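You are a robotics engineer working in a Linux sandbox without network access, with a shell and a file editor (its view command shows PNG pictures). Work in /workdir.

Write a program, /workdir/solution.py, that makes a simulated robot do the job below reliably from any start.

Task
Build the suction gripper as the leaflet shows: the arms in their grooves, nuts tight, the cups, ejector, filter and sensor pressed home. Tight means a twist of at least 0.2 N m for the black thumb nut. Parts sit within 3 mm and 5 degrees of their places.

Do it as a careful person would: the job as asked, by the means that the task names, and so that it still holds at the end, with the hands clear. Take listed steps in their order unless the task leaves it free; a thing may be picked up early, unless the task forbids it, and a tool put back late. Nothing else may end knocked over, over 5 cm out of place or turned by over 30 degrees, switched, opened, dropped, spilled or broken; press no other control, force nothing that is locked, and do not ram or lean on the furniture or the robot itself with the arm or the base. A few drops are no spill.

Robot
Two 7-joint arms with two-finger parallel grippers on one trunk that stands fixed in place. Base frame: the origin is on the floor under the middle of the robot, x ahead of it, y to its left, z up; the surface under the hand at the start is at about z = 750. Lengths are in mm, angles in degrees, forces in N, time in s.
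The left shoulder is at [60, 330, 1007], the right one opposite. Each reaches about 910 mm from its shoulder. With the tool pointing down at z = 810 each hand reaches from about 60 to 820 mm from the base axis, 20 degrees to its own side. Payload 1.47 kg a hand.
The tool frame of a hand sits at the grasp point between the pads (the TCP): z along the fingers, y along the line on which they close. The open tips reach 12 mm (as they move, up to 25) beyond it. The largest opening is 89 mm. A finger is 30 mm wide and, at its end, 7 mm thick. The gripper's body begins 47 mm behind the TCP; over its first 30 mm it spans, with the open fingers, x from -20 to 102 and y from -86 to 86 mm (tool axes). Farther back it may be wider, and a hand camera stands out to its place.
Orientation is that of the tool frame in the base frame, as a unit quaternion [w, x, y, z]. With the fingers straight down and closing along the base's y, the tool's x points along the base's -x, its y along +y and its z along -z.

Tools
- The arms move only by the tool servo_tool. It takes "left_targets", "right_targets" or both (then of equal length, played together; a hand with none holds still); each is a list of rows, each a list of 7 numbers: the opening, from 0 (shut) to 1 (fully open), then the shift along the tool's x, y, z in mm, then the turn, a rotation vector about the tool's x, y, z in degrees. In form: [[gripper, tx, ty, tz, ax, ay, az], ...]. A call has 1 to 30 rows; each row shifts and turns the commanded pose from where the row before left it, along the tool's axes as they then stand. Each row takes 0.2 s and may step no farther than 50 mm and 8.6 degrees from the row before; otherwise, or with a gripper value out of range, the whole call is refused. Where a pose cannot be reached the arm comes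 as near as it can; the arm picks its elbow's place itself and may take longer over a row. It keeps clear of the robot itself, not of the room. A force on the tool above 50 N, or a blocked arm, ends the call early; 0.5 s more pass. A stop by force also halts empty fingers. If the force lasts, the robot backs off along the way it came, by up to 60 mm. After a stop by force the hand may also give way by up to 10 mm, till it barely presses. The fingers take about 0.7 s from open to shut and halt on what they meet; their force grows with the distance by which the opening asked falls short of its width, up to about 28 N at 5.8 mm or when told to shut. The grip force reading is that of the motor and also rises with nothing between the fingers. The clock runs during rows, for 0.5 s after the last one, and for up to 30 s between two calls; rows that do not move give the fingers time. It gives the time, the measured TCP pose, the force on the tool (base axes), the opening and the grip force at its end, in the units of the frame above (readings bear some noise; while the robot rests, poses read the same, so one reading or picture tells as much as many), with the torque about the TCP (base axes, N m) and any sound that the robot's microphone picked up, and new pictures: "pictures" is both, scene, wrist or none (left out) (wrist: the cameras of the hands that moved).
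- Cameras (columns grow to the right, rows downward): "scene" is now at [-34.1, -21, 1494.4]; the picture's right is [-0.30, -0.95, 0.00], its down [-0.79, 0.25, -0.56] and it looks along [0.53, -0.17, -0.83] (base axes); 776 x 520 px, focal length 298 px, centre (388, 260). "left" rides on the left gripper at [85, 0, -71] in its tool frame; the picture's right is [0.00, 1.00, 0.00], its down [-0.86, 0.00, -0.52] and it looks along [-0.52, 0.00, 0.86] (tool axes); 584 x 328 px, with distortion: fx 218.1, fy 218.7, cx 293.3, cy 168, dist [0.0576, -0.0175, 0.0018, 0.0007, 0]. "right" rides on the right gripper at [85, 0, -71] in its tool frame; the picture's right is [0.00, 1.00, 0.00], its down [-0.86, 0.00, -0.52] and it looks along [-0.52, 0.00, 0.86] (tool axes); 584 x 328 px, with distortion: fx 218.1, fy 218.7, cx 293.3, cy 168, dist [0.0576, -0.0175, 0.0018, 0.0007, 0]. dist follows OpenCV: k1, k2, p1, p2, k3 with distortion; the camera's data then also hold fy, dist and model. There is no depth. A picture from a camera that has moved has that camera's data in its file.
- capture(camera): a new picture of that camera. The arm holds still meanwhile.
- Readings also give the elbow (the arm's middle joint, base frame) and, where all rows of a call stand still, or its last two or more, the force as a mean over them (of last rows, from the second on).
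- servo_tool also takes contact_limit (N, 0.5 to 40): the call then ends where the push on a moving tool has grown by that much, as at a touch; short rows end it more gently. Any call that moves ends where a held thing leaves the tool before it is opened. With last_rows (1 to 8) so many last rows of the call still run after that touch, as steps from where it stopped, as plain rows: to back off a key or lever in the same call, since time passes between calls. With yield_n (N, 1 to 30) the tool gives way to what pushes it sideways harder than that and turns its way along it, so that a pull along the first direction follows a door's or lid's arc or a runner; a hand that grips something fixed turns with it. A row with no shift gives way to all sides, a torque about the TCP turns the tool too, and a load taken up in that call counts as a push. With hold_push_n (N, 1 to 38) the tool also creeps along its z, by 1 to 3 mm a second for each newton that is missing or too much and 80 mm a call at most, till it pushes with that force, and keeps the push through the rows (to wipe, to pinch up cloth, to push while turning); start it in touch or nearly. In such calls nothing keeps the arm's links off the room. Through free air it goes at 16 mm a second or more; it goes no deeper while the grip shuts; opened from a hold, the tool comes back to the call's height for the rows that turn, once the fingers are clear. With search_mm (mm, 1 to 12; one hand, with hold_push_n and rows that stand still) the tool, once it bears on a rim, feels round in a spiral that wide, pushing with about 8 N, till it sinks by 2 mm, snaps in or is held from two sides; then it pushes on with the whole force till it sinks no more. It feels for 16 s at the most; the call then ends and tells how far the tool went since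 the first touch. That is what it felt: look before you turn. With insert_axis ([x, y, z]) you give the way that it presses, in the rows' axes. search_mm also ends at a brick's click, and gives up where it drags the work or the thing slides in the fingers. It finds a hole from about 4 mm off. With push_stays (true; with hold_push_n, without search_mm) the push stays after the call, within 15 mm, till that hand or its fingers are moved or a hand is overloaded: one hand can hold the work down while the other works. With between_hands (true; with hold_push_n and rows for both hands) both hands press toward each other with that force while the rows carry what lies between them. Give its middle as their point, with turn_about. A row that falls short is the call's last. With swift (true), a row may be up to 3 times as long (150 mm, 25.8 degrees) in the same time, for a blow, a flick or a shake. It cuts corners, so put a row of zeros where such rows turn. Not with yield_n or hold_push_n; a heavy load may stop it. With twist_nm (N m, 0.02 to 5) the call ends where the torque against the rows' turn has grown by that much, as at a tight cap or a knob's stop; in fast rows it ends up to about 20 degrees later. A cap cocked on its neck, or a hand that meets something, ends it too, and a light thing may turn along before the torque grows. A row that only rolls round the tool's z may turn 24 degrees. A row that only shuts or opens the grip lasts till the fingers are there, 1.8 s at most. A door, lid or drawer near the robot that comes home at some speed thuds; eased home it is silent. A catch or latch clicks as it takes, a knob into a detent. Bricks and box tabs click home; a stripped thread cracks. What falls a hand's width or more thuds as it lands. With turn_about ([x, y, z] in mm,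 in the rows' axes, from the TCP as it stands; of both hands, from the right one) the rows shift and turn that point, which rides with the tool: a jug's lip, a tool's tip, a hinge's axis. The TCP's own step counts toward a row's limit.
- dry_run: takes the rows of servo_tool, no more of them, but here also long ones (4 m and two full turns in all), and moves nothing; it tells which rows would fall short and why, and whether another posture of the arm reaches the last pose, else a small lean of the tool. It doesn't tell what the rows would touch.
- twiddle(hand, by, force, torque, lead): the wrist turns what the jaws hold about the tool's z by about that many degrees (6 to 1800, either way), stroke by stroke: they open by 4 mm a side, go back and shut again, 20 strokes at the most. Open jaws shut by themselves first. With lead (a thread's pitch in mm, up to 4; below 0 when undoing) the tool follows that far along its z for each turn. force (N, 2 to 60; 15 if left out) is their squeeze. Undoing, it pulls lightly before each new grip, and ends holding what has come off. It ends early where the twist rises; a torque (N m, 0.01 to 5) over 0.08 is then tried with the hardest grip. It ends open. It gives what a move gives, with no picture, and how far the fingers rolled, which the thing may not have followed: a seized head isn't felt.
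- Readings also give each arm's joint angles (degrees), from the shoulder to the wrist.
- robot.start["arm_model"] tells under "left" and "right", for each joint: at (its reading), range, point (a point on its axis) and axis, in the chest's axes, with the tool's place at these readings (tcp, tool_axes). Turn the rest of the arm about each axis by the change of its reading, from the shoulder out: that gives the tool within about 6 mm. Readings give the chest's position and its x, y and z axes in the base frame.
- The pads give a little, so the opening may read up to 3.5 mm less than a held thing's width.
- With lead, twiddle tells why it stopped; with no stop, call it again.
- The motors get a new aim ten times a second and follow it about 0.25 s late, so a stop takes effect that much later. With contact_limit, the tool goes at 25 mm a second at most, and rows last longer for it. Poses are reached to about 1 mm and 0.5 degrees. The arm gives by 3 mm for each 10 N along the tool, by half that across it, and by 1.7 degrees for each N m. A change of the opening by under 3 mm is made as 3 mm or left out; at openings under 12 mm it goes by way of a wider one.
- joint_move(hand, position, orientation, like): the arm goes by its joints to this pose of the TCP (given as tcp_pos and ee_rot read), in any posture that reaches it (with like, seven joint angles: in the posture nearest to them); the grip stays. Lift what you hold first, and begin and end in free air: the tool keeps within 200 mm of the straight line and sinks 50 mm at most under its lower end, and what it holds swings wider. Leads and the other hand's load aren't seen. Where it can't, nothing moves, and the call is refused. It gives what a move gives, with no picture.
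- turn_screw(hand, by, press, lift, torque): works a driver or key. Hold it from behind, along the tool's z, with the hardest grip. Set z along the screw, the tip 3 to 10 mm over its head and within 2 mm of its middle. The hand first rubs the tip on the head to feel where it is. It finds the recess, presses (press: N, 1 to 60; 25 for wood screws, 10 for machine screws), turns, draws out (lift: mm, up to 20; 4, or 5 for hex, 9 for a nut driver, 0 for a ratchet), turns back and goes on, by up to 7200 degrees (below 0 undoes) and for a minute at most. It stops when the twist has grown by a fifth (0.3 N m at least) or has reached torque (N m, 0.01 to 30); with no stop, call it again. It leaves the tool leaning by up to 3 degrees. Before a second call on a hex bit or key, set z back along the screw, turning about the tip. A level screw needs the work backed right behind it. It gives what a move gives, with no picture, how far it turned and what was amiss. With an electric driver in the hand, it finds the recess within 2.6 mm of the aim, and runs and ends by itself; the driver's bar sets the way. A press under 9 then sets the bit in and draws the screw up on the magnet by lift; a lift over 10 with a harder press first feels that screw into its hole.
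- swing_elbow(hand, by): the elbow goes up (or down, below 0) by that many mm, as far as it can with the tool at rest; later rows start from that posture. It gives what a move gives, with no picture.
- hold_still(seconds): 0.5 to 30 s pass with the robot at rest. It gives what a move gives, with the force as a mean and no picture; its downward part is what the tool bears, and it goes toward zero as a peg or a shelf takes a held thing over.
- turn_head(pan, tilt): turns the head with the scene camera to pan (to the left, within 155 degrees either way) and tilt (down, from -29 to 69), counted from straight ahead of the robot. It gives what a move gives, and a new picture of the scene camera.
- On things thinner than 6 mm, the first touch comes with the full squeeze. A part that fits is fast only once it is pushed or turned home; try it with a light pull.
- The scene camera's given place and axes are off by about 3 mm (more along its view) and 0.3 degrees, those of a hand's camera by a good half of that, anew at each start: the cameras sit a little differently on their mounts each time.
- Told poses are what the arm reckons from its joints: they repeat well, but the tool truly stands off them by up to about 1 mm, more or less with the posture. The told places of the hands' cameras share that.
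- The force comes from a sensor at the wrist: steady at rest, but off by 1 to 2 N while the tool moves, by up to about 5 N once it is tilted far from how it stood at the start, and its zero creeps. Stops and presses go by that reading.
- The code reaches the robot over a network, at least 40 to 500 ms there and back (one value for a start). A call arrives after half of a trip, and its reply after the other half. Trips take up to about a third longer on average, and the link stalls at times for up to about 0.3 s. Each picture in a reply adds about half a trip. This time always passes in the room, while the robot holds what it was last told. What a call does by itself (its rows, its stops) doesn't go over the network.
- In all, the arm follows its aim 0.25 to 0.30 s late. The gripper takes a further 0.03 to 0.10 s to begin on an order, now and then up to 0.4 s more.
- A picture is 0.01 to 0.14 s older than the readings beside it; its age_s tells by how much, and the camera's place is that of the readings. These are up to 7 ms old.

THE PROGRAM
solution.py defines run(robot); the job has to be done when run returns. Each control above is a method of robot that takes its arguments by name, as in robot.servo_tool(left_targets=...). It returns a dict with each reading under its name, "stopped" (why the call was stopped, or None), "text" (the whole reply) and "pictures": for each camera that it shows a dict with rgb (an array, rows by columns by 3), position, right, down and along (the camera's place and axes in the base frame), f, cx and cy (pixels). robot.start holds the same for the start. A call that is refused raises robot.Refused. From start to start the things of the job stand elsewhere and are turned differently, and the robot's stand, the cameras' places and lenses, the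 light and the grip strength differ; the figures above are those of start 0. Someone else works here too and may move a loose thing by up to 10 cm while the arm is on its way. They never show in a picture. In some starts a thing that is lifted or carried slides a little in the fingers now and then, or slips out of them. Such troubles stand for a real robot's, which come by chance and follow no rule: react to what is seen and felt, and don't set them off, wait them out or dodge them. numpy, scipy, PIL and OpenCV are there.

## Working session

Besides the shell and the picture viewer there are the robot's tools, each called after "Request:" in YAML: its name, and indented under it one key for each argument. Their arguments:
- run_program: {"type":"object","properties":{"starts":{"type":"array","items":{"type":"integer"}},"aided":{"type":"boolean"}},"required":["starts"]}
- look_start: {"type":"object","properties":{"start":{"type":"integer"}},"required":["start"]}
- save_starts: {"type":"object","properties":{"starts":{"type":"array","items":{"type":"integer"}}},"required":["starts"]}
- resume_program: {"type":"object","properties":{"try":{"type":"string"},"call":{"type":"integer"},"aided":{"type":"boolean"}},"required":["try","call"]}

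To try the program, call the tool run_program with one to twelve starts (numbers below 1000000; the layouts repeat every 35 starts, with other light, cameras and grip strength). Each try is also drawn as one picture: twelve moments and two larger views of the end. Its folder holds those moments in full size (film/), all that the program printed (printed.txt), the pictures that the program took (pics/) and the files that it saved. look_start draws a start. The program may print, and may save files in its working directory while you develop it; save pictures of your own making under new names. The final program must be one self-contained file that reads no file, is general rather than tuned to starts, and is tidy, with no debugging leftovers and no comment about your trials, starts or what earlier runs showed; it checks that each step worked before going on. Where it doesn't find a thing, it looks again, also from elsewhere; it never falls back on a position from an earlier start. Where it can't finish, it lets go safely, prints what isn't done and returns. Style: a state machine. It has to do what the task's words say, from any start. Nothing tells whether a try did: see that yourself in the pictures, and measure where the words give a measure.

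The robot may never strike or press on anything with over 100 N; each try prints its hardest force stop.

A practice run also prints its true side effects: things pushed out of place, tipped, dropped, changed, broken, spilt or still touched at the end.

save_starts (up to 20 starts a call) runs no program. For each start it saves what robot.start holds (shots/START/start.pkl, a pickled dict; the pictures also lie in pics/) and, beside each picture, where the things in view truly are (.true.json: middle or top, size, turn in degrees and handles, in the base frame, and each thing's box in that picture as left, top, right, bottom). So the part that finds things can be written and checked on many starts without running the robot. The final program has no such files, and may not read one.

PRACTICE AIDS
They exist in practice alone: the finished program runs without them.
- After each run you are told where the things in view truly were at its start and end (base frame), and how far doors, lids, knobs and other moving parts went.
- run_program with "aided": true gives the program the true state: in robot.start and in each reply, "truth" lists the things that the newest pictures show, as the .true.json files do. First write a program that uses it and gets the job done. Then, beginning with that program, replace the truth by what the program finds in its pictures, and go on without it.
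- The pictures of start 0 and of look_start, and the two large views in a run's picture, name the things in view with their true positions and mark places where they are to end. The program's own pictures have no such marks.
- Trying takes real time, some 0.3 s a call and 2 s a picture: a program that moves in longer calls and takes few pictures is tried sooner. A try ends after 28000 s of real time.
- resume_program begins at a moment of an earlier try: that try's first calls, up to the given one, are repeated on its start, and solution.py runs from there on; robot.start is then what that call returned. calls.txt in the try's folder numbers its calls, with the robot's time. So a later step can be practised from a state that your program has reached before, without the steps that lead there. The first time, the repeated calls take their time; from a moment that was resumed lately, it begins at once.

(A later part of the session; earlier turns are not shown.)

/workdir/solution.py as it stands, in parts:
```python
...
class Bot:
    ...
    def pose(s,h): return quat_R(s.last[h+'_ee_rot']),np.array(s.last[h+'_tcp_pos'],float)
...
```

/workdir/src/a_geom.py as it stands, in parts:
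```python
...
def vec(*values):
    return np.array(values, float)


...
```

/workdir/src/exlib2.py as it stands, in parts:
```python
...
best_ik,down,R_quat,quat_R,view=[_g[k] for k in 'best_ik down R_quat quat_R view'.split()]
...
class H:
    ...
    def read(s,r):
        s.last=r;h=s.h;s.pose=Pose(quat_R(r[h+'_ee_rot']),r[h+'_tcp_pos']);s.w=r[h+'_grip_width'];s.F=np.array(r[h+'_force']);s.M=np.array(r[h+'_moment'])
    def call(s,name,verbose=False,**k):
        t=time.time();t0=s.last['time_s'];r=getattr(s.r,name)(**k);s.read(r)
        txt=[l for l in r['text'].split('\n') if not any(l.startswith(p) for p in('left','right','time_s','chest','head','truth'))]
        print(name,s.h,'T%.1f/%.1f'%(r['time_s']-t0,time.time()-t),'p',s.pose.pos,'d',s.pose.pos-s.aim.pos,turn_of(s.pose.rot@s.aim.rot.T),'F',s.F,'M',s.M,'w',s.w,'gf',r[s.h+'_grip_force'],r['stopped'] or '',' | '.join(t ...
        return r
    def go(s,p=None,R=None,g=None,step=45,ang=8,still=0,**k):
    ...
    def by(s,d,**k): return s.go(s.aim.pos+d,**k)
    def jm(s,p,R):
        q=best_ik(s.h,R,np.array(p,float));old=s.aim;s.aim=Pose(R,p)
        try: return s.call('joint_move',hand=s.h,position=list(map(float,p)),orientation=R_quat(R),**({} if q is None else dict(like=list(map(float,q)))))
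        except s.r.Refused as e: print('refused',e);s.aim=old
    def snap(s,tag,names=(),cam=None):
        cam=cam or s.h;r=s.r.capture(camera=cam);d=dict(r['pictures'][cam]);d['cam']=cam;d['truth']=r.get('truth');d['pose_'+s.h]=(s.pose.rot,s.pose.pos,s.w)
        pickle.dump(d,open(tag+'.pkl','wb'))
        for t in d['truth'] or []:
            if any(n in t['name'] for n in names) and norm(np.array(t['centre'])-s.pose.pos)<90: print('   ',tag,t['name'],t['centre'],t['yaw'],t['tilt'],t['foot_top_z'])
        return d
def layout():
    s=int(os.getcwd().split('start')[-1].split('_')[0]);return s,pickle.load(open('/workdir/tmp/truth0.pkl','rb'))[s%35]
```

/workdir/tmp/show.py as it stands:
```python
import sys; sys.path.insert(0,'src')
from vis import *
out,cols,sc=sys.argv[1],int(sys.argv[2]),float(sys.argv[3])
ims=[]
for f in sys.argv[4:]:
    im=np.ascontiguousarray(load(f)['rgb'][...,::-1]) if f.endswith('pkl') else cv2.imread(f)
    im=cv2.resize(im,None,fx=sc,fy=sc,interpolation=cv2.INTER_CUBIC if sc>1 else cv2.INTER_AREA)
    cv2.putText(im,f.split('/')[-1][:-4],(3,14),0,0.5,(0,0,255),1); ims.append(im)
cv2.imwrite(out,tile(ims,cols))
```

```bash
cd /workdir; cat > tmp/ex4.py <<'E'
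exec(open('/workdir/src/exlib2.py').read())
def run(robot):
    s,A=layout();L=H(robot,'left');Rr=H(robot,'right');B=vec(640,-70,758)
    Rr.jm([300,-350,1050],down(60))
    R=down(180)
    L.jm([655,250,900],R);L.go(g=.45);L.go([655,250,797.5],contact_limit=5);L.go(g=0,verbose=True);L.go([655,250,900]);L.snap('held',['arm'])
    S=B+[0,112,0];z0=758+67+14+17.5
    L.go(S+[0,0,z0-758+35]);L.snap('over',['arm'])
    for off in ([0,0],[1.5,0],[0,1.5],[-3,0],[0,-3]):
        print('--- off',off)
        L.go([S[0]+off[0],S[1]+off[1],z0+32],step=10);L.go([S[0]+off[0],S[1]+off[1],z0-2],contact_limit=8,step=4,verbose=True);print('height',L.pose.pos[2]-z0);L.snap(f'off{off[0]}_{off[1]}',['arm'])
        if L.pose.pos[2]-z0>5:
            L.go(still=3,hold_push_n=10,search_mm=5,verbose=True);print('height',L.pose.pos[2]-z0);L.snap(f'srch{off[0]}_{off[1]}',['arm'])
        if off!=[0,-3]: L.by([0,0,z0+32-L.aim.pos[2]],step=10)
    L.go(g=.45);L.by([0,0,60]);L.snap('placed',['arm'])
    N=vec(505,235,758)
    L.go(N+[0,0,160],down(90),g=.5);L.go(N+[0,0,8+25],contact_limit=5);L.go(g=0,verbose=True);L.go(N+[0,0,160]);L.snap('nutheld',['nut'])
    L.go(S+[0,0,160],down(180));L.go(S+[0,0,94+33+5]);L.snap('nutover',['nut'])
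    L.go(S+[0,0,94+33-14],contact_limit=5,step=2,verbose=True);print('nut bottom',L.pose.pos[2]-33-758);L.snap('nuton',['nut'])
    L.go(still=3,hold_push_n=8,search_mm=4,verbose=True);print('nut bottom',L.pose.pos[2]-33-758);L.snap('nuton2',['nut'])
    for i in range(4):
        r=L.call('twiddle',hand='left',by=1080,lead=1,torque=.3,verbose=True);L.aim=L.pose;print(r['text'][:1500] if i==0 else '');print('nut bottom',L.pose.pos[2]-33-758);L.snap(f'tw{i}',['nut'])
        if r['stopped']: break
    L.go(g=.5);L.by([0,0,60]);L.snap('end',['nut','arm'])
E
cp tmp/ex4.py solution.py
```

```text
(no output)
```

Request:
run_program:
  starts: [26]
  aided: true

```text
start 26: the program ran to its end; ended at 250 s after 58 calls; force stops 0; side effects: none; picture: runs/007_start26/film.png
truly, at the start (base frame, mm): long silver arm middle [655.0, 250.0, 788.0], turned -90.0 degrees; short black arm middle [655.0, 188.0, 788.0], turned -90.0 degrees; long silver arm middle [655.0, 126.0, 788.0], turned -90.0 degrees; black thumb nut middle [478.0, 112.0, 767.0], turned 50.0 degrees; blue bellows cup middle [664.0, -291.0, 774.0], turned -50.0 degrees; blue bellows cup middle [790.0, -13.0, 766.0], turned 91.0 degrees; black thumb nut middle [505.0, 235.0, 767.0], turned 141.0 degrees; orange flat cup middle [584.0, -310.0, 770.0], turned -1.0 degrees; orange flat cup middle [773.0, -460.0, 762.0], turned -49.0 degrees; black thumb nut middle [493.0, 42.0, 767.0], turned 8.0 degrees; blue bellows cup middle [696.0, -424.0, 774.0], turned 142.0 degrees; blue bellows cup middle [634.0, -405.0, 774.0], turned -33.0 degrees; red ejector middle [656.0, -239.0, 767.0], turned 158.0 degrees; white filter middle [521.0, -121.0, 769.0], turned 4.0 degrees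; green vacuum sensor middle [441.0, -225.0, 762.0], turned 12.0 degrees; white antistatic t-shirt middle [598.0, -571.0, 793.0], its own corners (two of the hem, then the upper outer ends) [[473.0, -577.0, 759.0], [618.0, -554.0, 752.0], [501.0, -676.0, 753.0], [516.0, -508.0, 751.0]], the middle of its top edge [725.0, -599.0, 763.0], 13% lying open
truly, at the end (base frame, mm): long silver arm middle [640.0, 42.0, 847.0], turned -90.0 degrees; short black arm middle [655.0, 188.0, 788.0], turned -90.0 degrees; long silver arm middle [655.0, 126.0, 788.0], turned -90.0 degrees; black thumb nut middle [478.0, 112.0, 767.0], turned 50.0 degrees; blue bellows cup middle [664.0, -291.0, 774.0], turned -50.0 degrees; blue bellows cup middle [790.0, -13.0, 766.0], turned 91.0 degrees; black thumb nut middle [640.0, 42.0, 848.0], turned -155.0 degrees; orange flat cup middle [584.0, -310.0, 770.0], turned -1.0 degrees; orange flat cup middle [773.0, -460.0, 762.0], turned -49.0 degrees; black thumb nut middle [493.0, 42.0, 767.0], turned 8.0 degrees; blue bellows cup middle [696.0, -424.0, 774.0], turned 142.0 degrees; blue bellows cup middle [634.0, -405.0, 774.0], turned -33.0 degrees; red ejector middle [657.0, -237.0, 767.0], turned 68.0 degrees; white filter middle [521.0, -119.0, 769.0], turned 93.0 degrees; green vacuum sensor middle [441.0, -226.0, 762.0], turned -77.0 degrees; gripper body middle [640.0, -70.0, 805.0], turned -90.0 degrees
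m two sides; the commanded pose is now the measured one the left tool went since the first touch: [-0.4, 0.1, -0.1] | stopped in row 4 (left hand): it sank and bears again, or is held from two sides; the commanded pose is now the measured one
nut bottom 86.20000000000005
    nuton2 black thumb nut [640.0, 42.0, 854.0] -134.0 0 [845.0, 864.0]
twiddle left T65.0/144.1 p [639.9  42.8 874.9] d [ 0.3  0.3 -2.3] [ -2.33   1.8  179.52] F [ 0.1  0.1 -0.4] M [-0.02  0.01  0.  ] w 38.8 gf 0.1  fingers rolled: 1080.0 | strokes: 7
time_s: 157.9
left_tcp_pos: [639.9, 42.8, 874.9]
left_ee_rot: [0.004, 0.004, 1.0, -0.007]
left_force: [0.1, 0.1, -0.4]
left_mean force: [-0.35, 0.09, -0.27]
left_moment: [-0.02, 0.01, 0.0]
left_grip_width: 38.8
left_grip_force: 0.1
left_joint angles: [3.3, 44.1, 34.2, 75.9, -24.7, 66.6, -141.1]
left_elbow: [293.1, 286.8, 1187.1]
right_tcp_pos: [299.8, -349.8, 1049.7]
right_ee_rot: [0.0, -0.499, 0.866, -0.001]
right_force: [-0.1, 0.1, -0.1]
right_mean force: [0.04, -0.04, -0.18]
right_moment: [-0.02, -0.01, 0.01]
right_grip_width: 88.9
right_grip_force: 0.0
right_joint angles: [-6.5, -48.0, 1.2, 141.8, 0.8, 86.1, 114.3]
right_elbow: [-121.0, -308.0, 1242.1]
chest position: [-0.1, 0.1, 1007.1]
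chest axes: [[1.0, 0.0, 0.0], [0.0, 1.0, 0.0], [0.0, 0.0, 1.0]]
head pan, tilt: [-8.3, 58.1]
fingers rolled: 1080.0
strokes: 7
nut bottom 83.89999999999998
    tw0 black thumb nut [640.0, 42.0, 851.0] -136.0 0 [842.0, 861.0]
twiddle left T62.4/147.3 p [640.7  43.4 872.2] d [ 0.8  0.6 -2.7] [  0.07   0.08 -20.16] F [-0.1 -0.2 -0.4] M [ 0.02 -0.01  0.01] w 38.8 gf 0.0  fingers rolled: 920.0 | strokes: 6

nut bottom 81.20000000000005
    tw1 black thumb nut [640.0, 42.0, 849.0] 25.0 0 [839.0, 858.0]
twiddle left T26.7/56.1 p [640.2  42.6 871.5] d [-0.5 -0.8 -0.7] [ 0.21  0.75 46.38] F [ 0.  -0.3 -0.5] M [0.03 0.   0.01] w 38.8 gf 0.0 the twist at the wrist rose to the torque asked for fingers rolled: 145.0 | strokes: 3 | stopped: the twist at the wrist rose to the torque asked for

nut bottom 80.5
    tw2 black thumb nut [640.0, 42.0, 848.0] -155.0 0 [839.0, 858.0]
servo_tool left T1.6/1.7 p [640.2  42.6 871.5] d [0. 0. 0.] [0. 0. 0.] F [-0.2 -0.4 -0.5] M [ 0.05 -0.03  0.01] w 44.1 gf 0.0  
servo_tool left T1.3/1.7 p [640.3  42.5 930.6] d [ 0.1 -0.1 -0.9] [0. 0. 0.] F [-0.2 -0.2 -0.5] M [ 0.01 -0.03  0.02] w 44.1 gf 0.1  
    end long silver arm [640.0, 42.0, 847.0] -90.0 0 [825.0, 870.0]
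    end black thumb nut [640.0, 42.0, 848.0] -155.0 0 [839.0, 858.0]
```

```bash
cd /workdir; head -62 runs/007_start26/printed.txt | cut -c1-520; python tmp/show.py tmp/g.png 3 1 runs/007_start26/{held,over,placed,nutheld,nuton,end}.pkl
```

```text
joint_move right T1.8/2.4 p [ 299.8 -349.8 1049.7] d [-0.2  0.2 -0.3] [-0.1  -0.06 -0.1 ] F [0.  0.  0.2] M [ 0.01 -0.01  0.  ] w 88.9 gf 0.2  
joint_move left T6.0/5.2 p [655.1 250.  900.2] d [0.1 0.  0.2] [ 0.23 -0.    0.11] F [-0.1  0.   0. ] M [ 0.   -0.01  0.  ] w 88.9 gf 0.1  
servo_tool left T1.5/2.4 p [655.1 249.9 900.1] d [ 0.1 -0.1  0.1] [ 0.23 -0.    0.11] F [ 0.1 -0.1  0.1] M [0.02 0.01 0.  ] w 40.2 gf 0.1  
servo_tool left T4.9/5.3 p [654.9 249.5 797.7] d [-0.1 -0.5  0.2] [ 0.23 -0.    0.11] F [ 0.1  0.  -0.2] M [-0.01  0.01  0.  ] w 40.2 gf 0.1  
servo_tool left T1.5/3.2 p [654.7 249.7 797.6] d [-0.3 -0.3  0.1] [ 0.11 -0.    0.11] F [-0.5 -0.1  0.3] M [-0.01  0.04 -0.02] w 19.9 gf 28.0  
servo_tool left T1.6/3.3 p [655.4 250.1 899.5] d [ 0.4  0.1 -0.5] [ 0.23 -0.    0.11] F [ 0.1 -0.2 -1.5] M [0.02 0.01 0.  ] w 19.9 gf 27.8  
    held long silver arm [655.0, 250.0, 891.0] -90.0 0 [868.0, 913.0]
servo_tool left T3.1/4.4 p [640.   42.  891.7] d [0.  0.  0.2] [ 0.23 -0.    0.11] F [-0.4  0.1 -1.7] M [-0.01 -0.05  0.  ] w 19.9 gf 28.1  
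    over long silver arm [640.0, 42.0, 883.0] -90.0 0 [860.0, 905.0]
--- off [0, 0]
servo_tool left T2.2/2.9 p [640.1  41.6 889. ] d [ 0.1 -0.4  0.5] [ 0.23 -0.    0.11] F [ 0.1 -0.1 -1.5] M [0.01 0.01 0.  ] w 19.9 gf 27.8  
servo_tool left T2.7/5.0 p [640.6  41.9 856.4] d [ 0.6 -0.1  1.9] [ 0.11 -0.    0.  ] F [-0.9  0.4  2.4] M [-0.01  0.   -0.01] w 19.9 gf 28.2  
height -0.10000000000002274
    off0_0 long silver arm [641.0, 42.0, 847.0] -90.0 0 [825.0, 870.0]
servo_tool left T2.0/4.2 p [639.8  42.1 888.8] d [-0.2  0.1  0.3] [ 0.23 -0.    0.11] F [ 0.  -0.3 -1.6] M [0.05 0.   0.  ] w 19.9 gf 27.9  
--- off [1.5, 0]
servo_tool left T1.1/1.5 p [641.8  42.  888.4] d [ 0.3  0.  -0.1] [ 0.23 -0.    0.11] F [ 0.1 -0.2 -1.4] M [ 0.02  0.01 -0.01] w 19.9 gf 28.1  
servo_tool left T1.7/3.5 p [642.1  41.7 883.3] d [ 0.6 -0.3 28.8] [ 0.23 -0.    0.11] F [-0.2  0.2  0.2] M [-0.01  0.01  0.  ] w 19.9 gf 27.9 stopped in row 5 (left hand): the force on the tool changed by as much as was asked; the commanded pose now lies on the row's line, as far along as the tool got stopped in row 5 (left hand): the force on the tool changed by as much as was asked; the commanded pose now lies on the row's line, as far along as the tool got
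height 26.799999999999955
    off1.5_0 long silver arm [642.0, 41.0, 874.0] -90.0 0 [852.0, 897.0]
servo_tool left T5.4/12.0 p [640.6  42.  856.2] d [ -1.5   0.3 -27.1] [-0.23  0.   -0.11] F [-0.9  0.   0.2] M [ 0.04 -0.06  0.  ] w 19.9 gf 27.7 stopped in row 4 (left hand): it sank and bears again, or is held from two sides; the commanded pose is now the measured one the left tool went since the first touch: [-1.3, 0.2, -27.0] | stopped in row 4 (left hand): it sank and bears again, or is held from two sides; the commanded pose is now the measured one
height -0.2999999999999545
    srch1.5_0 long silver arm [641.0, 42.0, 848.0] -90.0 0 [825.0, 870.0]
servo_tool left T2.1/3.5 p [640.7  42.4 888.8] d [0.1 0.4 0.3] [0.   0.11 0.11] F [-0.1  0.2 -1.6] M [-0.02 -0.02  0.  ] w 19.9 gf 28.0  
--- off [0, 1.5]
servo_tool left T1.1/1.3 p [639.8  43.6 888.5] d [-0.2  0.1  0. ] [0.   0.   0.11] F [-0.2 -0.1 -1.5] M [ 0.01 -0.03  0.  ] w 19.9 gf 27.9  
servo_tool left T2.6/5.7 p [640.6  42.9 856.4] d [ 0.6 -0.6  1.9] [-0.11  0.    0.  ] F [-0.6 -1.6  1.6] M [ 0.   -0.02  0.01] w 19.9 gf 27.8  
height -0.10000000000002274
    off0_1.5 long silver arm [641.0, 42.0, 848.0] -90.0 0 [825.0, 870.0]
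servo_tool left T2.1/4.0 p [639.9  44.  888.5] d [-0.1  0.5  0. ] [0.   0.11 0.11] F [ 0.   0.  -1.6] M [0.01 0.01 0.  ] w 19.9 gf 28.0  
--- off [-3, 0]
servo_tool left T1.0/1.6 p [637.3  42.  888.5] d [0.3 0.  0. ] [0.   0.11 0.  ] F [-0.1  0.1 -1.8] M [-0.01  0.    0.  ] w 19.9 gf 27.2  
servo_tool left T1.8/3.6 p [637.   40.9 883.3] d [ 0.  -1.1 28.8] [-0.11 -0.23  0.  ] F [-0.4 -0.2 -1. ] M [ 0.02 -0.03  0.  ] w 19.9 gf 27.9 stopped in row 5 (left hand): the force on the tool changed by as much as was asked; the commanded pose now lies on the row's line, as far along as the tool got stopped in row 5 (left hand): the force on the tool changed by as much as was asked; the commanded pose now lies on the row's line, as far along as the tool got
height 26.799999999999955
    off-3_0 long silver arm [638.0, 41.0, 874.0] -90.0 0 [852.0, 897.0]
servo_tool left T5.3/13.5 p [639.5  41.9 856.3] d [  2.5   1.  -27. ] [0.34 0.23 0.  ] F [-0.1  0.2 -0.2] M [ 0.01 -0.06  0.01] w 19.9 gf 27.7 stopped in row 4 (left hand): it sank and bears again, or is held from two sides; the commanded pose is now the measured one the left tool went since the first touch: [1.7, 0.4, -26.9] | stopped in row 4 (left hand): it sank and bears again, or is held from two sides; the commanded pose is now the measured one
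height -0.20000000000004547
    srch-3_0 long silver arm [640.0, 42.0, 848.0] -90.0 0 [825.0, 870.0]
servo_tool left T2.1/3.6 p [639.3  42.  888.2] d [-0.2  0.1 -0.3] [0. 0. 0.] F [-0.1  0.1 -1.9] M [-0.02 -0.02  0.  ] w 19.9 gf 28.0  
--- off [0, -3]
servo_tool left T1.0/1.5 p [640.2  38.6 888.1] d [ 0.2 -0.4 -0.4] [0. 0. 0.] F [ 0.1  0.2 -1.6] M [-0.03  0.02  0.  ] w 19.9 gf 28.1  
servo_tool left T1.7/3.0 p [641.1  38.2 883.2] d [ 1.1 -0.8 28.7] [0. 0. 0.] F [-0.5  0.  -0.3] M [ 0.03 -0.03  0.  ] w 19.9 gf 27.8 stopped in row 5 (left hand): the force on the tool changed by as much as was asked; the commanded pose now lies on the row's line, as far along as the tool got stopped in row 5 (left hand): the force on the tool changed by as much as was asked; the commanded pose now lies on the row's line, as far along as the tool got
height 26.700000000000045
    off0_-3 long silver arm [641.0, 38.0, 874.0] -90.0 0 [852.0, 897.0]
servo_tool left T8.7/26.3 p [640.3  42.2 856.3] d [ -0.8   4.  -26.9] [-0.23 -0.    0.11] F [-0.2 -0.3 -0.2] M [ 0.   -0.03  0.01] w 19.9 gf 28.3 stopped in row 4 (left hand): it sank and bears again, or is held from two sides; the commanded pose is now the measured one the left tool went since the first touch: [-0.3, 3.7, -27.0] | stopped in row 4 (left hand): it sank and bears again, or is held from two sides; the commanded pose is now the measured one
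height -0.20000000000004547
    srch0_-3 long silver arm [640.0, 42.0, 847.0] -90.0 0 [825.0, 870.0]
servo_tool left T1.6/2.6 p [640.3  42.2 856.2] d [ 0.   0.  -0.1] [0. 0. 0.] F [-0.2 -0.2  0. ] M [ 0.02 -0.02  0.01] w 40.2 gf 0.1  
servo_tool left T1.3/1.4 p [640.1  42.2 915.5] d [-0.2  0.  -0.8] [0. 0. 0.] F [-0.1  0.1 -0.5] M [-0.01  0.    0.  ] w 40.2 gf 0.1  
    placed long silver arm [640.0, 42.0, 847.0] -90.0 0 [825.0, 870.0]
servo_tool left T3.6/4.0 p [505.5 235.8 917. ] d [ 0.5  0.8 -1. ] [-0.16  0.   -0.16] F [-0.4  0.2 -0.3] M [-0.02 -0.05  0.01] w 44.4 gf 0.2  
servo_tool left T5.9/7.2 p [505.  235.1 790.5] d [ 0.   0.1 -0.5] [-0.08  0.08  0.  ] F [-0.4 -0.1  0.2] M [ 0.   -0.05  0.01] w 44.4 gf 0.0  
servo_tool left T1.5/2.9 p [505.  235.2 790.7] d [ 0.   0.2 -0.3] [-0.08  0.08  0.  ] F [-0.4 -0.2  0.1] M [ 0.02 -0.06  0.01] w 26.2 gf 27.7  
servo_tool left T1.4/3.0 p [505.2 235.  917.5] d [ 0.2  0.  -0.5] [-0.08  0.08  0.  ] F [-0.3 -0.1  0.2] M [ 0.01 -0.04  0.  ] w 26.2 gf 14.7  
    nutheld black thumb nut [506.0, 235.0, 895.0] 139.0 0 [885.0, 905.0]
servo_tool left T3.7/7.0 p [640.3  41.6 918. ] d [ 0.3 -0.4  0. ] [ 0.23 -0.    0.  ] F [ 0.2 -0.1 -0.1] M [0.01 0.04 0.  ] w 26.2 gf 27.9  
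servo_tool left T1.2/3.0 p [639.9  42.  889.3] d [-0.1  0.  -0.7] [ 0.23  0.11 -0.11] F [-0.3 -0.1 -0.8] M [ 0.01 -0.03  0.  ] w 26.2 gf 27.9  
    nutover black thumb nut [640.0, 42.0, 867.0] -131.0 0 [857.0, 876.0]
servo_tool left T2.8/5.6 p [640.1  42.4 877.3] d [0.1 0.4 6.3] [ 0.11  0.11 -0.11] F [-0.1 -0.1 -0.1] M [-0.01 -0.03  0.02] w 25.9 gf 27.8 stopped in row 8 (left hand): the force on the tool changed by as much as was asked; the commanded pose now lies on the row's line, as far along as the tool got stopped in row 8 (left hand): the force on the tool changed by as much as was asked; the commanded pose now lies on the row's line, as far along as the tool got
nut bottom 86.29999999999995
    nuton black thumb nut [640.0, 42.0, 854.0] -134.0 0 [845.0, 864.0]
servo_tool left T6.7/25.1 p [639.6  42.5 877.2] d [-0.5  0.1 -0.1] [-0.46 -1.15  0.11] F [-0.1 -0.1 -0.2] M [ 0.01 -0.12  0.03] w 25.5 gf 27.8 stopped in row 4 (left hand): it sank and bears again, or is held from two sides; the commanded pose is now the measured one the left tool went since the first touch: [-0.4, 0.1, -0.1] | stopped in row 4 (left hand): it sank and bears again, or is held from two sides; the commanded pose is now the measured one
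```

View /workdir/tmp/g.png

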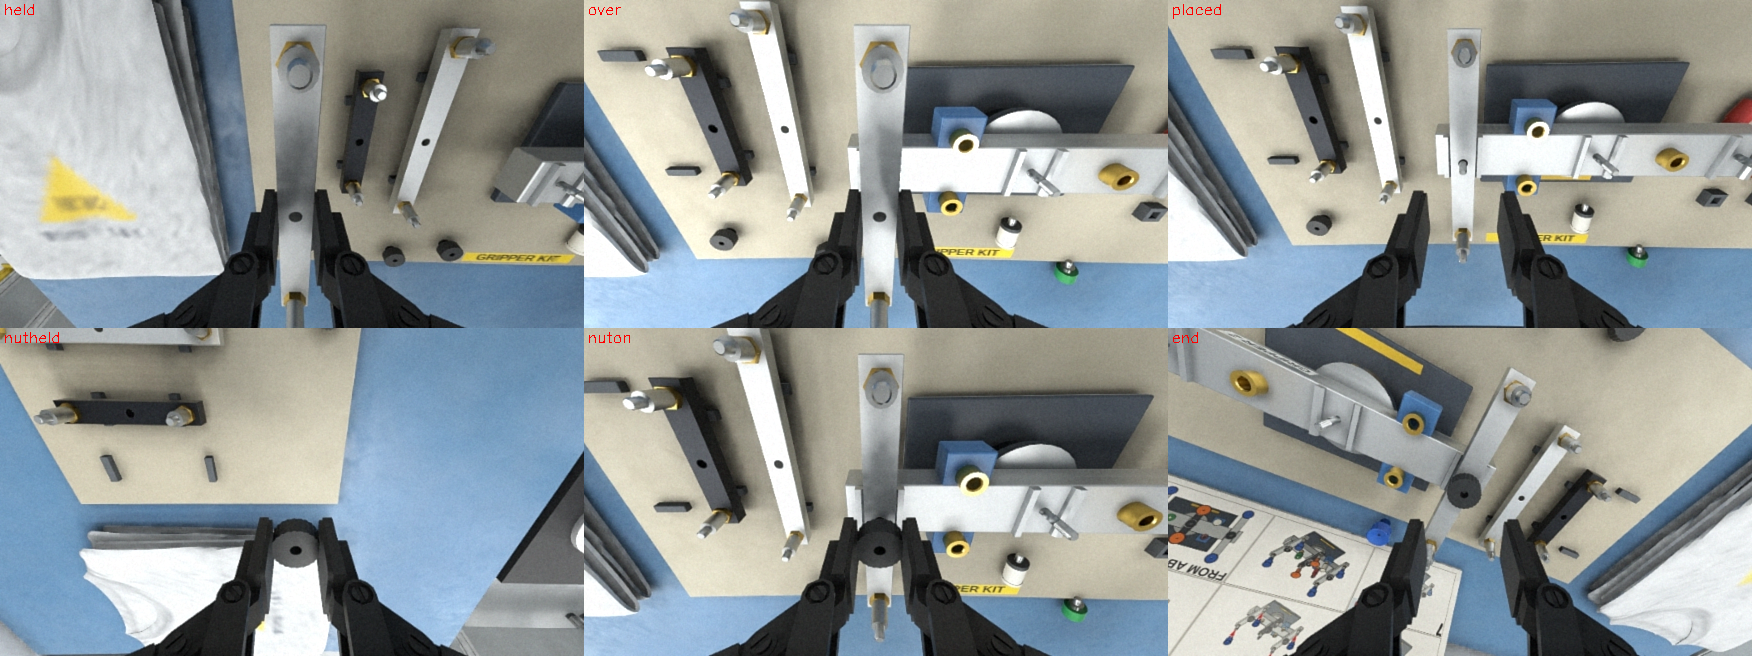

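```bash
cd /workdir
cat > tmp/ex5.py <<'E'
exec(open('/workdir/src/exlib2.py').read())
def arm(L,src,S):
    L.jm(src+[0,0,110],down(180));L.go(g=.45);L.go(src+[0,0,9.5],contact_limit=5);L.go(g=0);L.by([0,0,110])
    z0=758+67+14+17.5;L.go(S+[0,0,z0-758+35]);L.by([0,0,-37],contact_limit=8)
    if L.pose.pos[2]-z0>5: L.go(still=3,hold_push_n=10,search_mm=5)
    L.go(g=.45);L.by([0,0,60])
def nut(L,N,S,final):
    L.go(N+[0,0,160],down(180),g=.5);L.go(N+[0,0,8+25],contact_limit=5);L.go(g=0);L.go(N+[0,0,160])
    L.go(S+[0,0,160]);r=L.go(S+[0,0,94+33+3]);print([l for l in r['text'].split('\n') if 'allow' in l])
    j=L.last[L.h+'_joint angles'][6];sg=-1 if L.h=='left' else 1
    r=L.call('servo_tool',**{L.h+'_targets':[[0,0,0,0,0,0,5]]});dj=np.sign(r[L.h+'_joint angles'][6]-j);j=r[L.h+'_joint angles'][6];print('dj',dj)
    back=-165-j*dj;n=int(abs(back)/23)+1
    r=L.call('servo_tool',**{L.h+'_targets':[[0,0,0,0,0,0,back/n]]*n});L.aim=L.pose;print(r[L.h+'_joint angles'])
    L.go(S+[0,0,94+33+3]);L.go(S+[0,0,94+33-14],contact_limit=5);print('nut bottom',L.pose.pos[2]-33-758)
    if L.pose.pos[2]-33-758>90: L.go(still=3,hold_push_n=8,search_mm=4)
    for i in range(5):
        r=L.call('servo_tool',**{L.h+'_targets':[[0,0,0,23.5/360,0,0,23.5]]*14},twist_nm=.15);print(r[L.h+'_joint angles'],'nut bottom',L.pose.pos[2]-33-758)
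        if r['stopped']: break
        r=L.call('servo_tool',**{L.h+'_targets':[[.39,0,0,0,0,0,0]]+[[.39,0,0,0,0,0,-23.5]]*14+[[.39,0,0,0,0,0,0],[0,0,0,0,0,0,0]]})
    L.snap('fast',['nut'])
    if final: L.call('twiddle',hand=L.h,by=1080,lead=1,torque=.3,verbose=True)
    L.aim=L.pose;L.go(g=.5);L.by([0,0,60]);L.snap('nutend',['nut'])
def cup(h,src,dst,tipz,tag,name,al=0,az=180,off=(0,0,0)):
    R=down(az,al);tip=lambda p:p+[0,0,tipz]-R[:,2]*24.5
    h.jm(tip(src)+[0,0,150],R);h.go(g=.6);h.go(tip(src),contact_limit=5);h.go(g=0);h.by([0,0,140]);h.snap(tag+'held',[name]);print('  expect bottom',src+[0,0,140])
    h.go(tip(dst)+[0,0,25]+off);h.snap(tag+'over',[name]);h.by([0,0,-60],contact_limit=3);print('  bottom-top',h.pose.pos-tip(dst));h.snap(tag+'touch',[name])
    ax=list(map(float,R.T@-Z))
    for f in (6,12,18,25,32):
        h.go(still=6,hold_push_n=f,verbose=True,**(dict(insert_axis=ax) if al else {}));print('  bottom-top',f,h.pose.pos-tip(dst));h.snap(tag+f'f{f}',[name])
    h.go(g=.6);h.by([0,0,70]);h.snap(tag+'end',[name])
def run(robot):
    s,A=layout();L=H(robot,'left');Rr=H(robot,'right');B=vec(640,-70,758)
    Rr.jm([300,-350,1050],down(60))
    if s==26:
        arm(L,vec(655,250,788),B+[0,112,0]);nut(L,vec(505,235,758),B+[0,112,0],True);L.jm([300,350,1050],down(-60))
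        cup(Rr,vec(664,-291,758),B+[-78,112,112],14,'b1','blue')
        cup(Rr,vec(634,-405,758),B+[78,112,112],14,'b2','blue',al=25,az=20)
    else:
        arm(L,vec(655,188,788),B);nut(L,vec(505,235,758),B,False);L.jm([300,350,1050],down(-60))
        cup(Rr,vec(584,-310,758),B+[-50,0,112],12,'o1','orange')
        cup(Rr,vec(773,-460,750),B+[50,0,112],12,'o2','orange',al=25,az=0)
E
cp tmp/ex5.py solution.py
```

```text
(no output)
```

Request:
run_program:
  starts: [26,61]
  aided: true

```text
start 26: the program ran to its end; ended at 235 s after 83 calls; force stops 0; side effects: none; picture: runs/008_start26/film.png
truly, at the start (base frame, mm): long silver arm middle [655.0, 250.0, 788.0], turned -90.0 degrees; short black arm middle [655.0, 188.0, 788.0], turned -90.0 degrees; long silver arm middle [655.0, 126.0, 788.0], turned -90.0 degrees; black thumb nut middle [478.0, 112.0, 767.0], turned 50.0 degrees; blue bellows cup middle [664.0, -291.0, 774.0], turned -50.0 degrees; blue bellows cup middle [790.0, -13.0, 766.0], turned 91.0 degrees; black thumb nut middle [505.0, 235.0, 767.0], turned 141.0 degrees; orange flat cup middle [584.0, -310.0, 770.0], turned -1.0 degrees; orange flat cup middle [773.0, -460.0, 762.0], turned -49.0 degrees; black thumb nut middle [493.0, 42.0, 767.0], turned 8.0 degrees; blue bellows cup middle [696.0, -424.0, 774.0], turned 142.0 degrees; blue bellows cup middle [634.0, -405.0, 774.0], turned -33.0 degrees; red ejector middle [656.0, -239.0, 767.0], turned 158.0 degrees; white filter middle [521.0, -121.0, 769.0], turned 4.0 degrees; green vacuum sensor middle [441.0, -225.0, 762.0], turned 12.0 degrees; white antistatic t-shirt middle [598.0, -571.0, 793.0], its own corners (two of the hem, then the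 upper outer ends) [[473.0, -577.0, 759.0], [618.0, -554.0, 752.0], [501.0, -676.0, 753.0], [516.0, -508.0, 751.0]], the middle of its top edge [725.0, -599.0, 763.0], 13% lying open
truly, at the end (base frame, mm): long silver arm middle [634.0, 44.0, 847.0], turned -89.0 degrees; short black arm middle [655.0, 188.0, 788.0], turned -90.0 degrees; long silver arm middle [655.0, 126.0, 788.0], turned -90.0 degrees; black thumb nut middle [478.0, 112.0, 767.0], turned 50.0 degrees; blue bellows cup middle [602.0, 37.0, 855.0], turned -138.0 degrees; blue bellows cup middle [790.0, -13.0, 766.0], turned 91.0 degrees; black thumb nut middle [633.0, 44.0, 848.0], turned -110.0 degrees; black thumb nut middle [493.0, 42.0, 767.0], turned 8.0 degrees; blue bellows cup middle [810.0, 77.0, 763.0], turned 174.0 degrees; red ejector middle [657.0, -236.0, 767.0], turned 68.0 degrees; white filter middle [521.0, -118.0, 769.0], turned 93.0 degrees; gripper body middle [638.0, -68.0, 805.0], turned -88.0 degrees; gripper kitting board middle [610.0, -70.0, 760.0], turned -90.0 degrees; gripper leaflet middle [924.0, -79.0, 883.0], turned -90.0 degrees; folded white t-shirt middle [627.0, 484.0, 779.0], turned -89.0 degrees
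.1 -0.6  0.2] M [0.08 0.03 0.08] w 20.3 gf 27.9  
    b2held blue bellows cup [634.0, -405.0, 913.0] -32.0 0 [897.0, 929.0]
  expect bottom [ 634. -405.  898.]
servo_tool right T4.3/7.6 p [708.4  38.1 931.6] d [ 0.13 -0.36  0.4 ] [-0.06 -0.12  0.04] F [-0.1 -0.6  0.6] M [0.07 0.04 0.06] w 20.3 gf 27.9  
    b2over blue bellows cup [718.0, 41.0, 910.0] -32.0 0 [894.0, 927.0]
servo_tool right T3.0/5.3 p [709.4  36.5 897.8] d [ 1.13 -1.96 26.6 ] [-0.19 -0.03  0.02] F [-0.5 -2.5  1.7] M [0.04 0.   0.06] w 20.3 gf 28.4 stopped in row 2 (right hand): the force on the tool changed by as much as was asked; the commanded pose now lies on the row's line, as far along as the tool got stopped in row 2 (right hand): the force on the tool changed by as much as was asked; the commanded pose now lies on the row's line, as far along as the tool got
  bottom-top [ 1.13 -1.96 -8.4 ]
    b2touch blue bellows cup [719.0, 40.0, 877.0] -32.0 0 [861.0, 893.0]
servo_tool right T2.7/7.1 p [709.6  36.8 897.7] d [ 0.2  0.3 -0.1] [ 0.08 -0.44 -0.02] F [-0.7 -4.1  6. ] M [-0.01  0.01  0.05] w 20.3 gf 28.2  
  bottom-top 6 [ 1.33 -1.66 -8.5 ]
    b2f6 blue bellows cup [720.0, 40.0, 877.0] -33.0 0 [861.0, 893.0]
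servo_tool right T2.6/7.1 p [710.5  37.4 897.5] d [ 0.9  0.6 -0.2] [ 0.3  -0.43  0.05] F [-1.4 -4.5 11.3] M [ 0.05 -0.01  0.07] w 20.3 gf 28.0  
  bottom-top 12 [ 2.23 -1.06 -8.7 ]
    b2f12 blue bellows cup [720.0, 41.0, 877.0] -33.0 1 [860.0, 893.0]
servo_tool right T2.7/6.1 p [712.1  38.  897.2] d [ 1.6  0.6 -0.3] [ 0.35 -0.53 -0.06] F [-1.1 -3.9 17.4] M [ 0.05 -0.05  0.05] w 20.3 gf 28.0  
  bottom-top 18 [ 3.83 -0.46 -9.  ]
    b2f18 blue bellows cup [721.0, 41.0, 877.0] -33.0 4 [859.0, 894.0]
servo_tool right T2.7/6.8 p [713.5  38.4 896.3] d [ 1.4  0.4 -0.9] [ 0.3  -0.43  0.05] F [-2.4 -4.5 24.1] M [ 0.1  -0.03  0.08] w 20.3 gf 28.0  
  bottom-top 25 [ 5.23 -0.06 -9.9 ]
    b2f25 blue bellows cup [722.0, 42.0, 876.0] -33.0 5 [858.0, 894.0]
servo_tool right T2.6/7.7 p [717.7  41.2 890.6] d [ 4.2  2.8 -5.7] [ 0.46 -0.99 -0.17] F [11.7  2.4 20.6] M [ 0.35 -0.04  0.07] w 20.3 gf 28.6  
  bottom-top 32 [  9.43   2.74 -15.6 ]
    b2f32 blue bellows cup [725.0, 43.0, 876.0] -35.0 15 [855.0, 897.0]
servo_tool right T2.7/4.4 p [709.1  38.9 860.6] d [ -8.6  -2.3 -30. ] [-1.11  2.77  0.11] F [ 0.  -0.9  0.4] M [0.1  0.02 0.08] w 53.5 gf 0.0  
servo_tool right T2.1/3.2 p [712.3  41.1 931.5] d [ -5.4  -0.1 -29.1] [-1.11  2.77  0.11] F [-0.1 -0.5  0.3] M [0.05 0.01 0.05] w 53.5 gf 0.0

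start 61: the program ran to its end; ended at 205 s after 81 calls; force stops 0; side effects: none; picture: runs/008_start61/film.png
truly, at the start (base frame, mm): long silver arm middle [655.0, 250.0, 788.0], turned -90.0 degrees; short black arm middle [655.0, 188.0, 788.0], turned -90.0 degrees; long silver arm middle [655.0, 126.0, 788.0], turned -90.0 degrees; black thumb nut middle [478.0, 112.0, 767.0], turned 50.0 degrees; blue bellows cup middle [664.0, -291.0, 774.0], turned -50.0 degrees; blue bellows cup middle [790.0, -13.0, 766.0], turned 91.0 degrees; black thumb nut middle [505.0, 235.0, 767.0], turned 141.0 degrees; orange flat cup middle [584.0, -310.0, 770.0], turned -1.0 degrees; orange flat cup middle [773.0, -460.0, 762.0], turned -49.0 degrees; black thumb nut middle [493.0, 42.0, 767.0], turned 8.0 degrees; blue bellows cup middle [696.0, -424.0, 774.0], turned 142.0 degrees; blue bellows cup middle [634.0, -405.0, 774.0], turned -33.0 degrees; red ejector middle [656.0, -239.0, 767.0], turned 158.0 degrees; white filter middle [521.0, -121.0, 769.0], turned 4.0 degrees; green vacuum sensor middle [441.0, -225.0, 762.0], turned 12.0 degrees; folded white t-shirt middle [627.0, 484.0, 779.0], turned -89.0 degrees
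truly, at the end (base frame, mm): long silver arm middle [655.0, 250.0, 788.0], turned -90.0 degrees; short black arm middle [641.0, -70.0, 847.0], turned -89.0 degrees; long silver arm middle [655.0, 126.0, 788.0], turned -90.0 degrees; black thumb nut middle [478.0, 112.0, 767.0], turned 50.0 degrees; blue bellows cup middle [664.0, -291.0, 774.0], turned -50.0 degrees; blue bellows cup middle [790.0, -13.0, 766.0], turned 91.0 degrees; black thumb nut middle [640.0, -70.0, 850.0], turned 60.0 degrees; orange flat cup middle [592.0, -71.0, 874.0], turned 1.0 degrees; orange flat cup middle [733.0, -70.0, 770.0], turned -122.0 degrees; black thumb nut middle [493.0, 42.0, 767.0], turned 8.0 degrees; blue bellows cup middle [634.0, -405.0, 774.0], turned -33.0 degrees; white filter middle [521.0, -119.0, 769.0], turned 93.0 degrees; green vacuum sensor middle [441.0, -225.0, 762.0], turned 101.0 degrees; gripper body middle [640.0, -70.0, 805.0], turned -90.0 degrees; gripper kitting board middle [610.0, -70.0, 760.0], turned -90.0 degrees; gripper leaflet middle [924.0, -79.0, 883.0], turned -90.0 degrees
 [0.2 0.9 0.1] M [-0.14  0.04 -0.06] w 24.4 gf 25.6  
    o2held orange flat cup [774.0, -462.0, 900.0] -49.0 8 [884.0, 916.0]
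  expect bottom [ 773. -460.  890.]
servo_tool right T4.5/7.6 p [680.4 -71.2 929.4] d [ 0.75 -1.2   0.2 ] [0.   0.04 0.  ] F [-0.5  0.6 -0.1] M [-0.09 -0.08 -0.05] w 24.4 gf 25.3  
    o2over orange flat cup [691.0, -73.0, 905.0] -49.0 9 [889.0, 921.0]
servo_tool right T3.3/9.6 p [680.9 -71.8 906.3] d [ 1.25 -1.8  37.1 ] [0.   0.04 0.  ] F [-0.3  0.7  0.7] M [-0.05 -0.06 -0.03] w 34.3 gf 28.2 stopped in row 2 (right hand): the force on the tool changed by as much as was asked; the commanded pose now lies on the row's line, as far along as the tool got stopped in row 2 (right hand): the force on the tool changed by as much as was asked; the commanded pose now lies on the row's line, as far along as the tool got
  bottom-top [ 1.25 -1.8   2.1 ]
    o2touch orange flat cup [692.0, -74.0, 883.0] -49.0 9 [867.0, 899.0]
servo_tool right T3.3/9.2 p [681.8 -71.9 905.1] d [ 0.9 -0.1 -1.2] [ 0.22 -0.34  0.05] F [-0.1  0.9  6.1] M [-0.07 -0.11 -0.05] w 34.3 gf 27.7  
  bottom-top 6 [ 2.15 -1.9   0.9 ]
    o2f6 orange flat cup [693.0, -74.0, 882.0] -49.0 8 [865.0, 898.0]
servo_tool right T3.5/7.8 p [682.  -71.1 904.9] d [ 0.2  0.8 -0.2] [ 0.   -0.47 -0.  ] F [-0.6  0.8 12. ] M [-0.04 -0.15 -0.03] w 34.3 gf 28.0  
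  bottom-top 12 [ 2.35 -1.1   0.7 ]
    o2f12 orange flat cup [693.0, -73.0, 881.0] -49.0 8 [865.0, 897.0]
servo_tool right T3.3/7.3 p [682.9 -70.5 904.4] d [ 0.9  0.6 -0.5] [ 0.34 -0.36  0.08] F [-1.7  1.6 17.9] M [-0.02 -0.15 -0.04] w 34.3 gf 28.0  
  bottom-top 18 [ 3.25 -0.5   0.2 ]
    o2f18 orange flat cup [694.0, -72.0, 881.0] -49.0 8 [865.0, 897.0]
servo_tool right T3.3/8.1 p [684.8 -70.2 903.9] d [ 1.9  0.3 -0.5] [ 0.22 -0.58  0.05] F [-0.2  2.6 24.4] M [ 0.02 -0.25 -0.03] w 34.8 gf 27.9  
  bottom-top 25 [ 5.15 -0.2  -0.3 ]
    o2f25 orange flat cup [696.0, -71.0, 881.0] -50.0 9 [865.0, 897.0]
servo_tool right T3.5/9.7 p [684.8 -62.7 889.9] d [  0.    7.5 -14. ] [ 0.34 -0.23  0.55] F [ 3.5  9.6 22.2] M [ 0.14 -0.36  0.09] w 32.5 gf 28.2  
  bottom-top 32 [  5.15   7.3  -14.3 ]
    o2f32 orange flat cup [694.0, -67.0, 874.0] -49.0 24 [853.0, 896.0]
servo_tool right T3.3/8.1 p [684.8 -62.2 890. ] d [0.  0.5 0.1] [ 0.25 -0.25 -0.06] F [0.1 0.3 0.1] M [-0.04  0.02 -0.02] w 53.3 gf 0.0  
servo_tool right T2.3/2.4 p [683.1 -68.8 939.4] d [ -1.7  -6.1 -20.5] [-1.16  1.86 -0.61] F [0.  0.7 0.1] M [-0.1  -0.01 -0.04] w 53.3 gf 0.1
```

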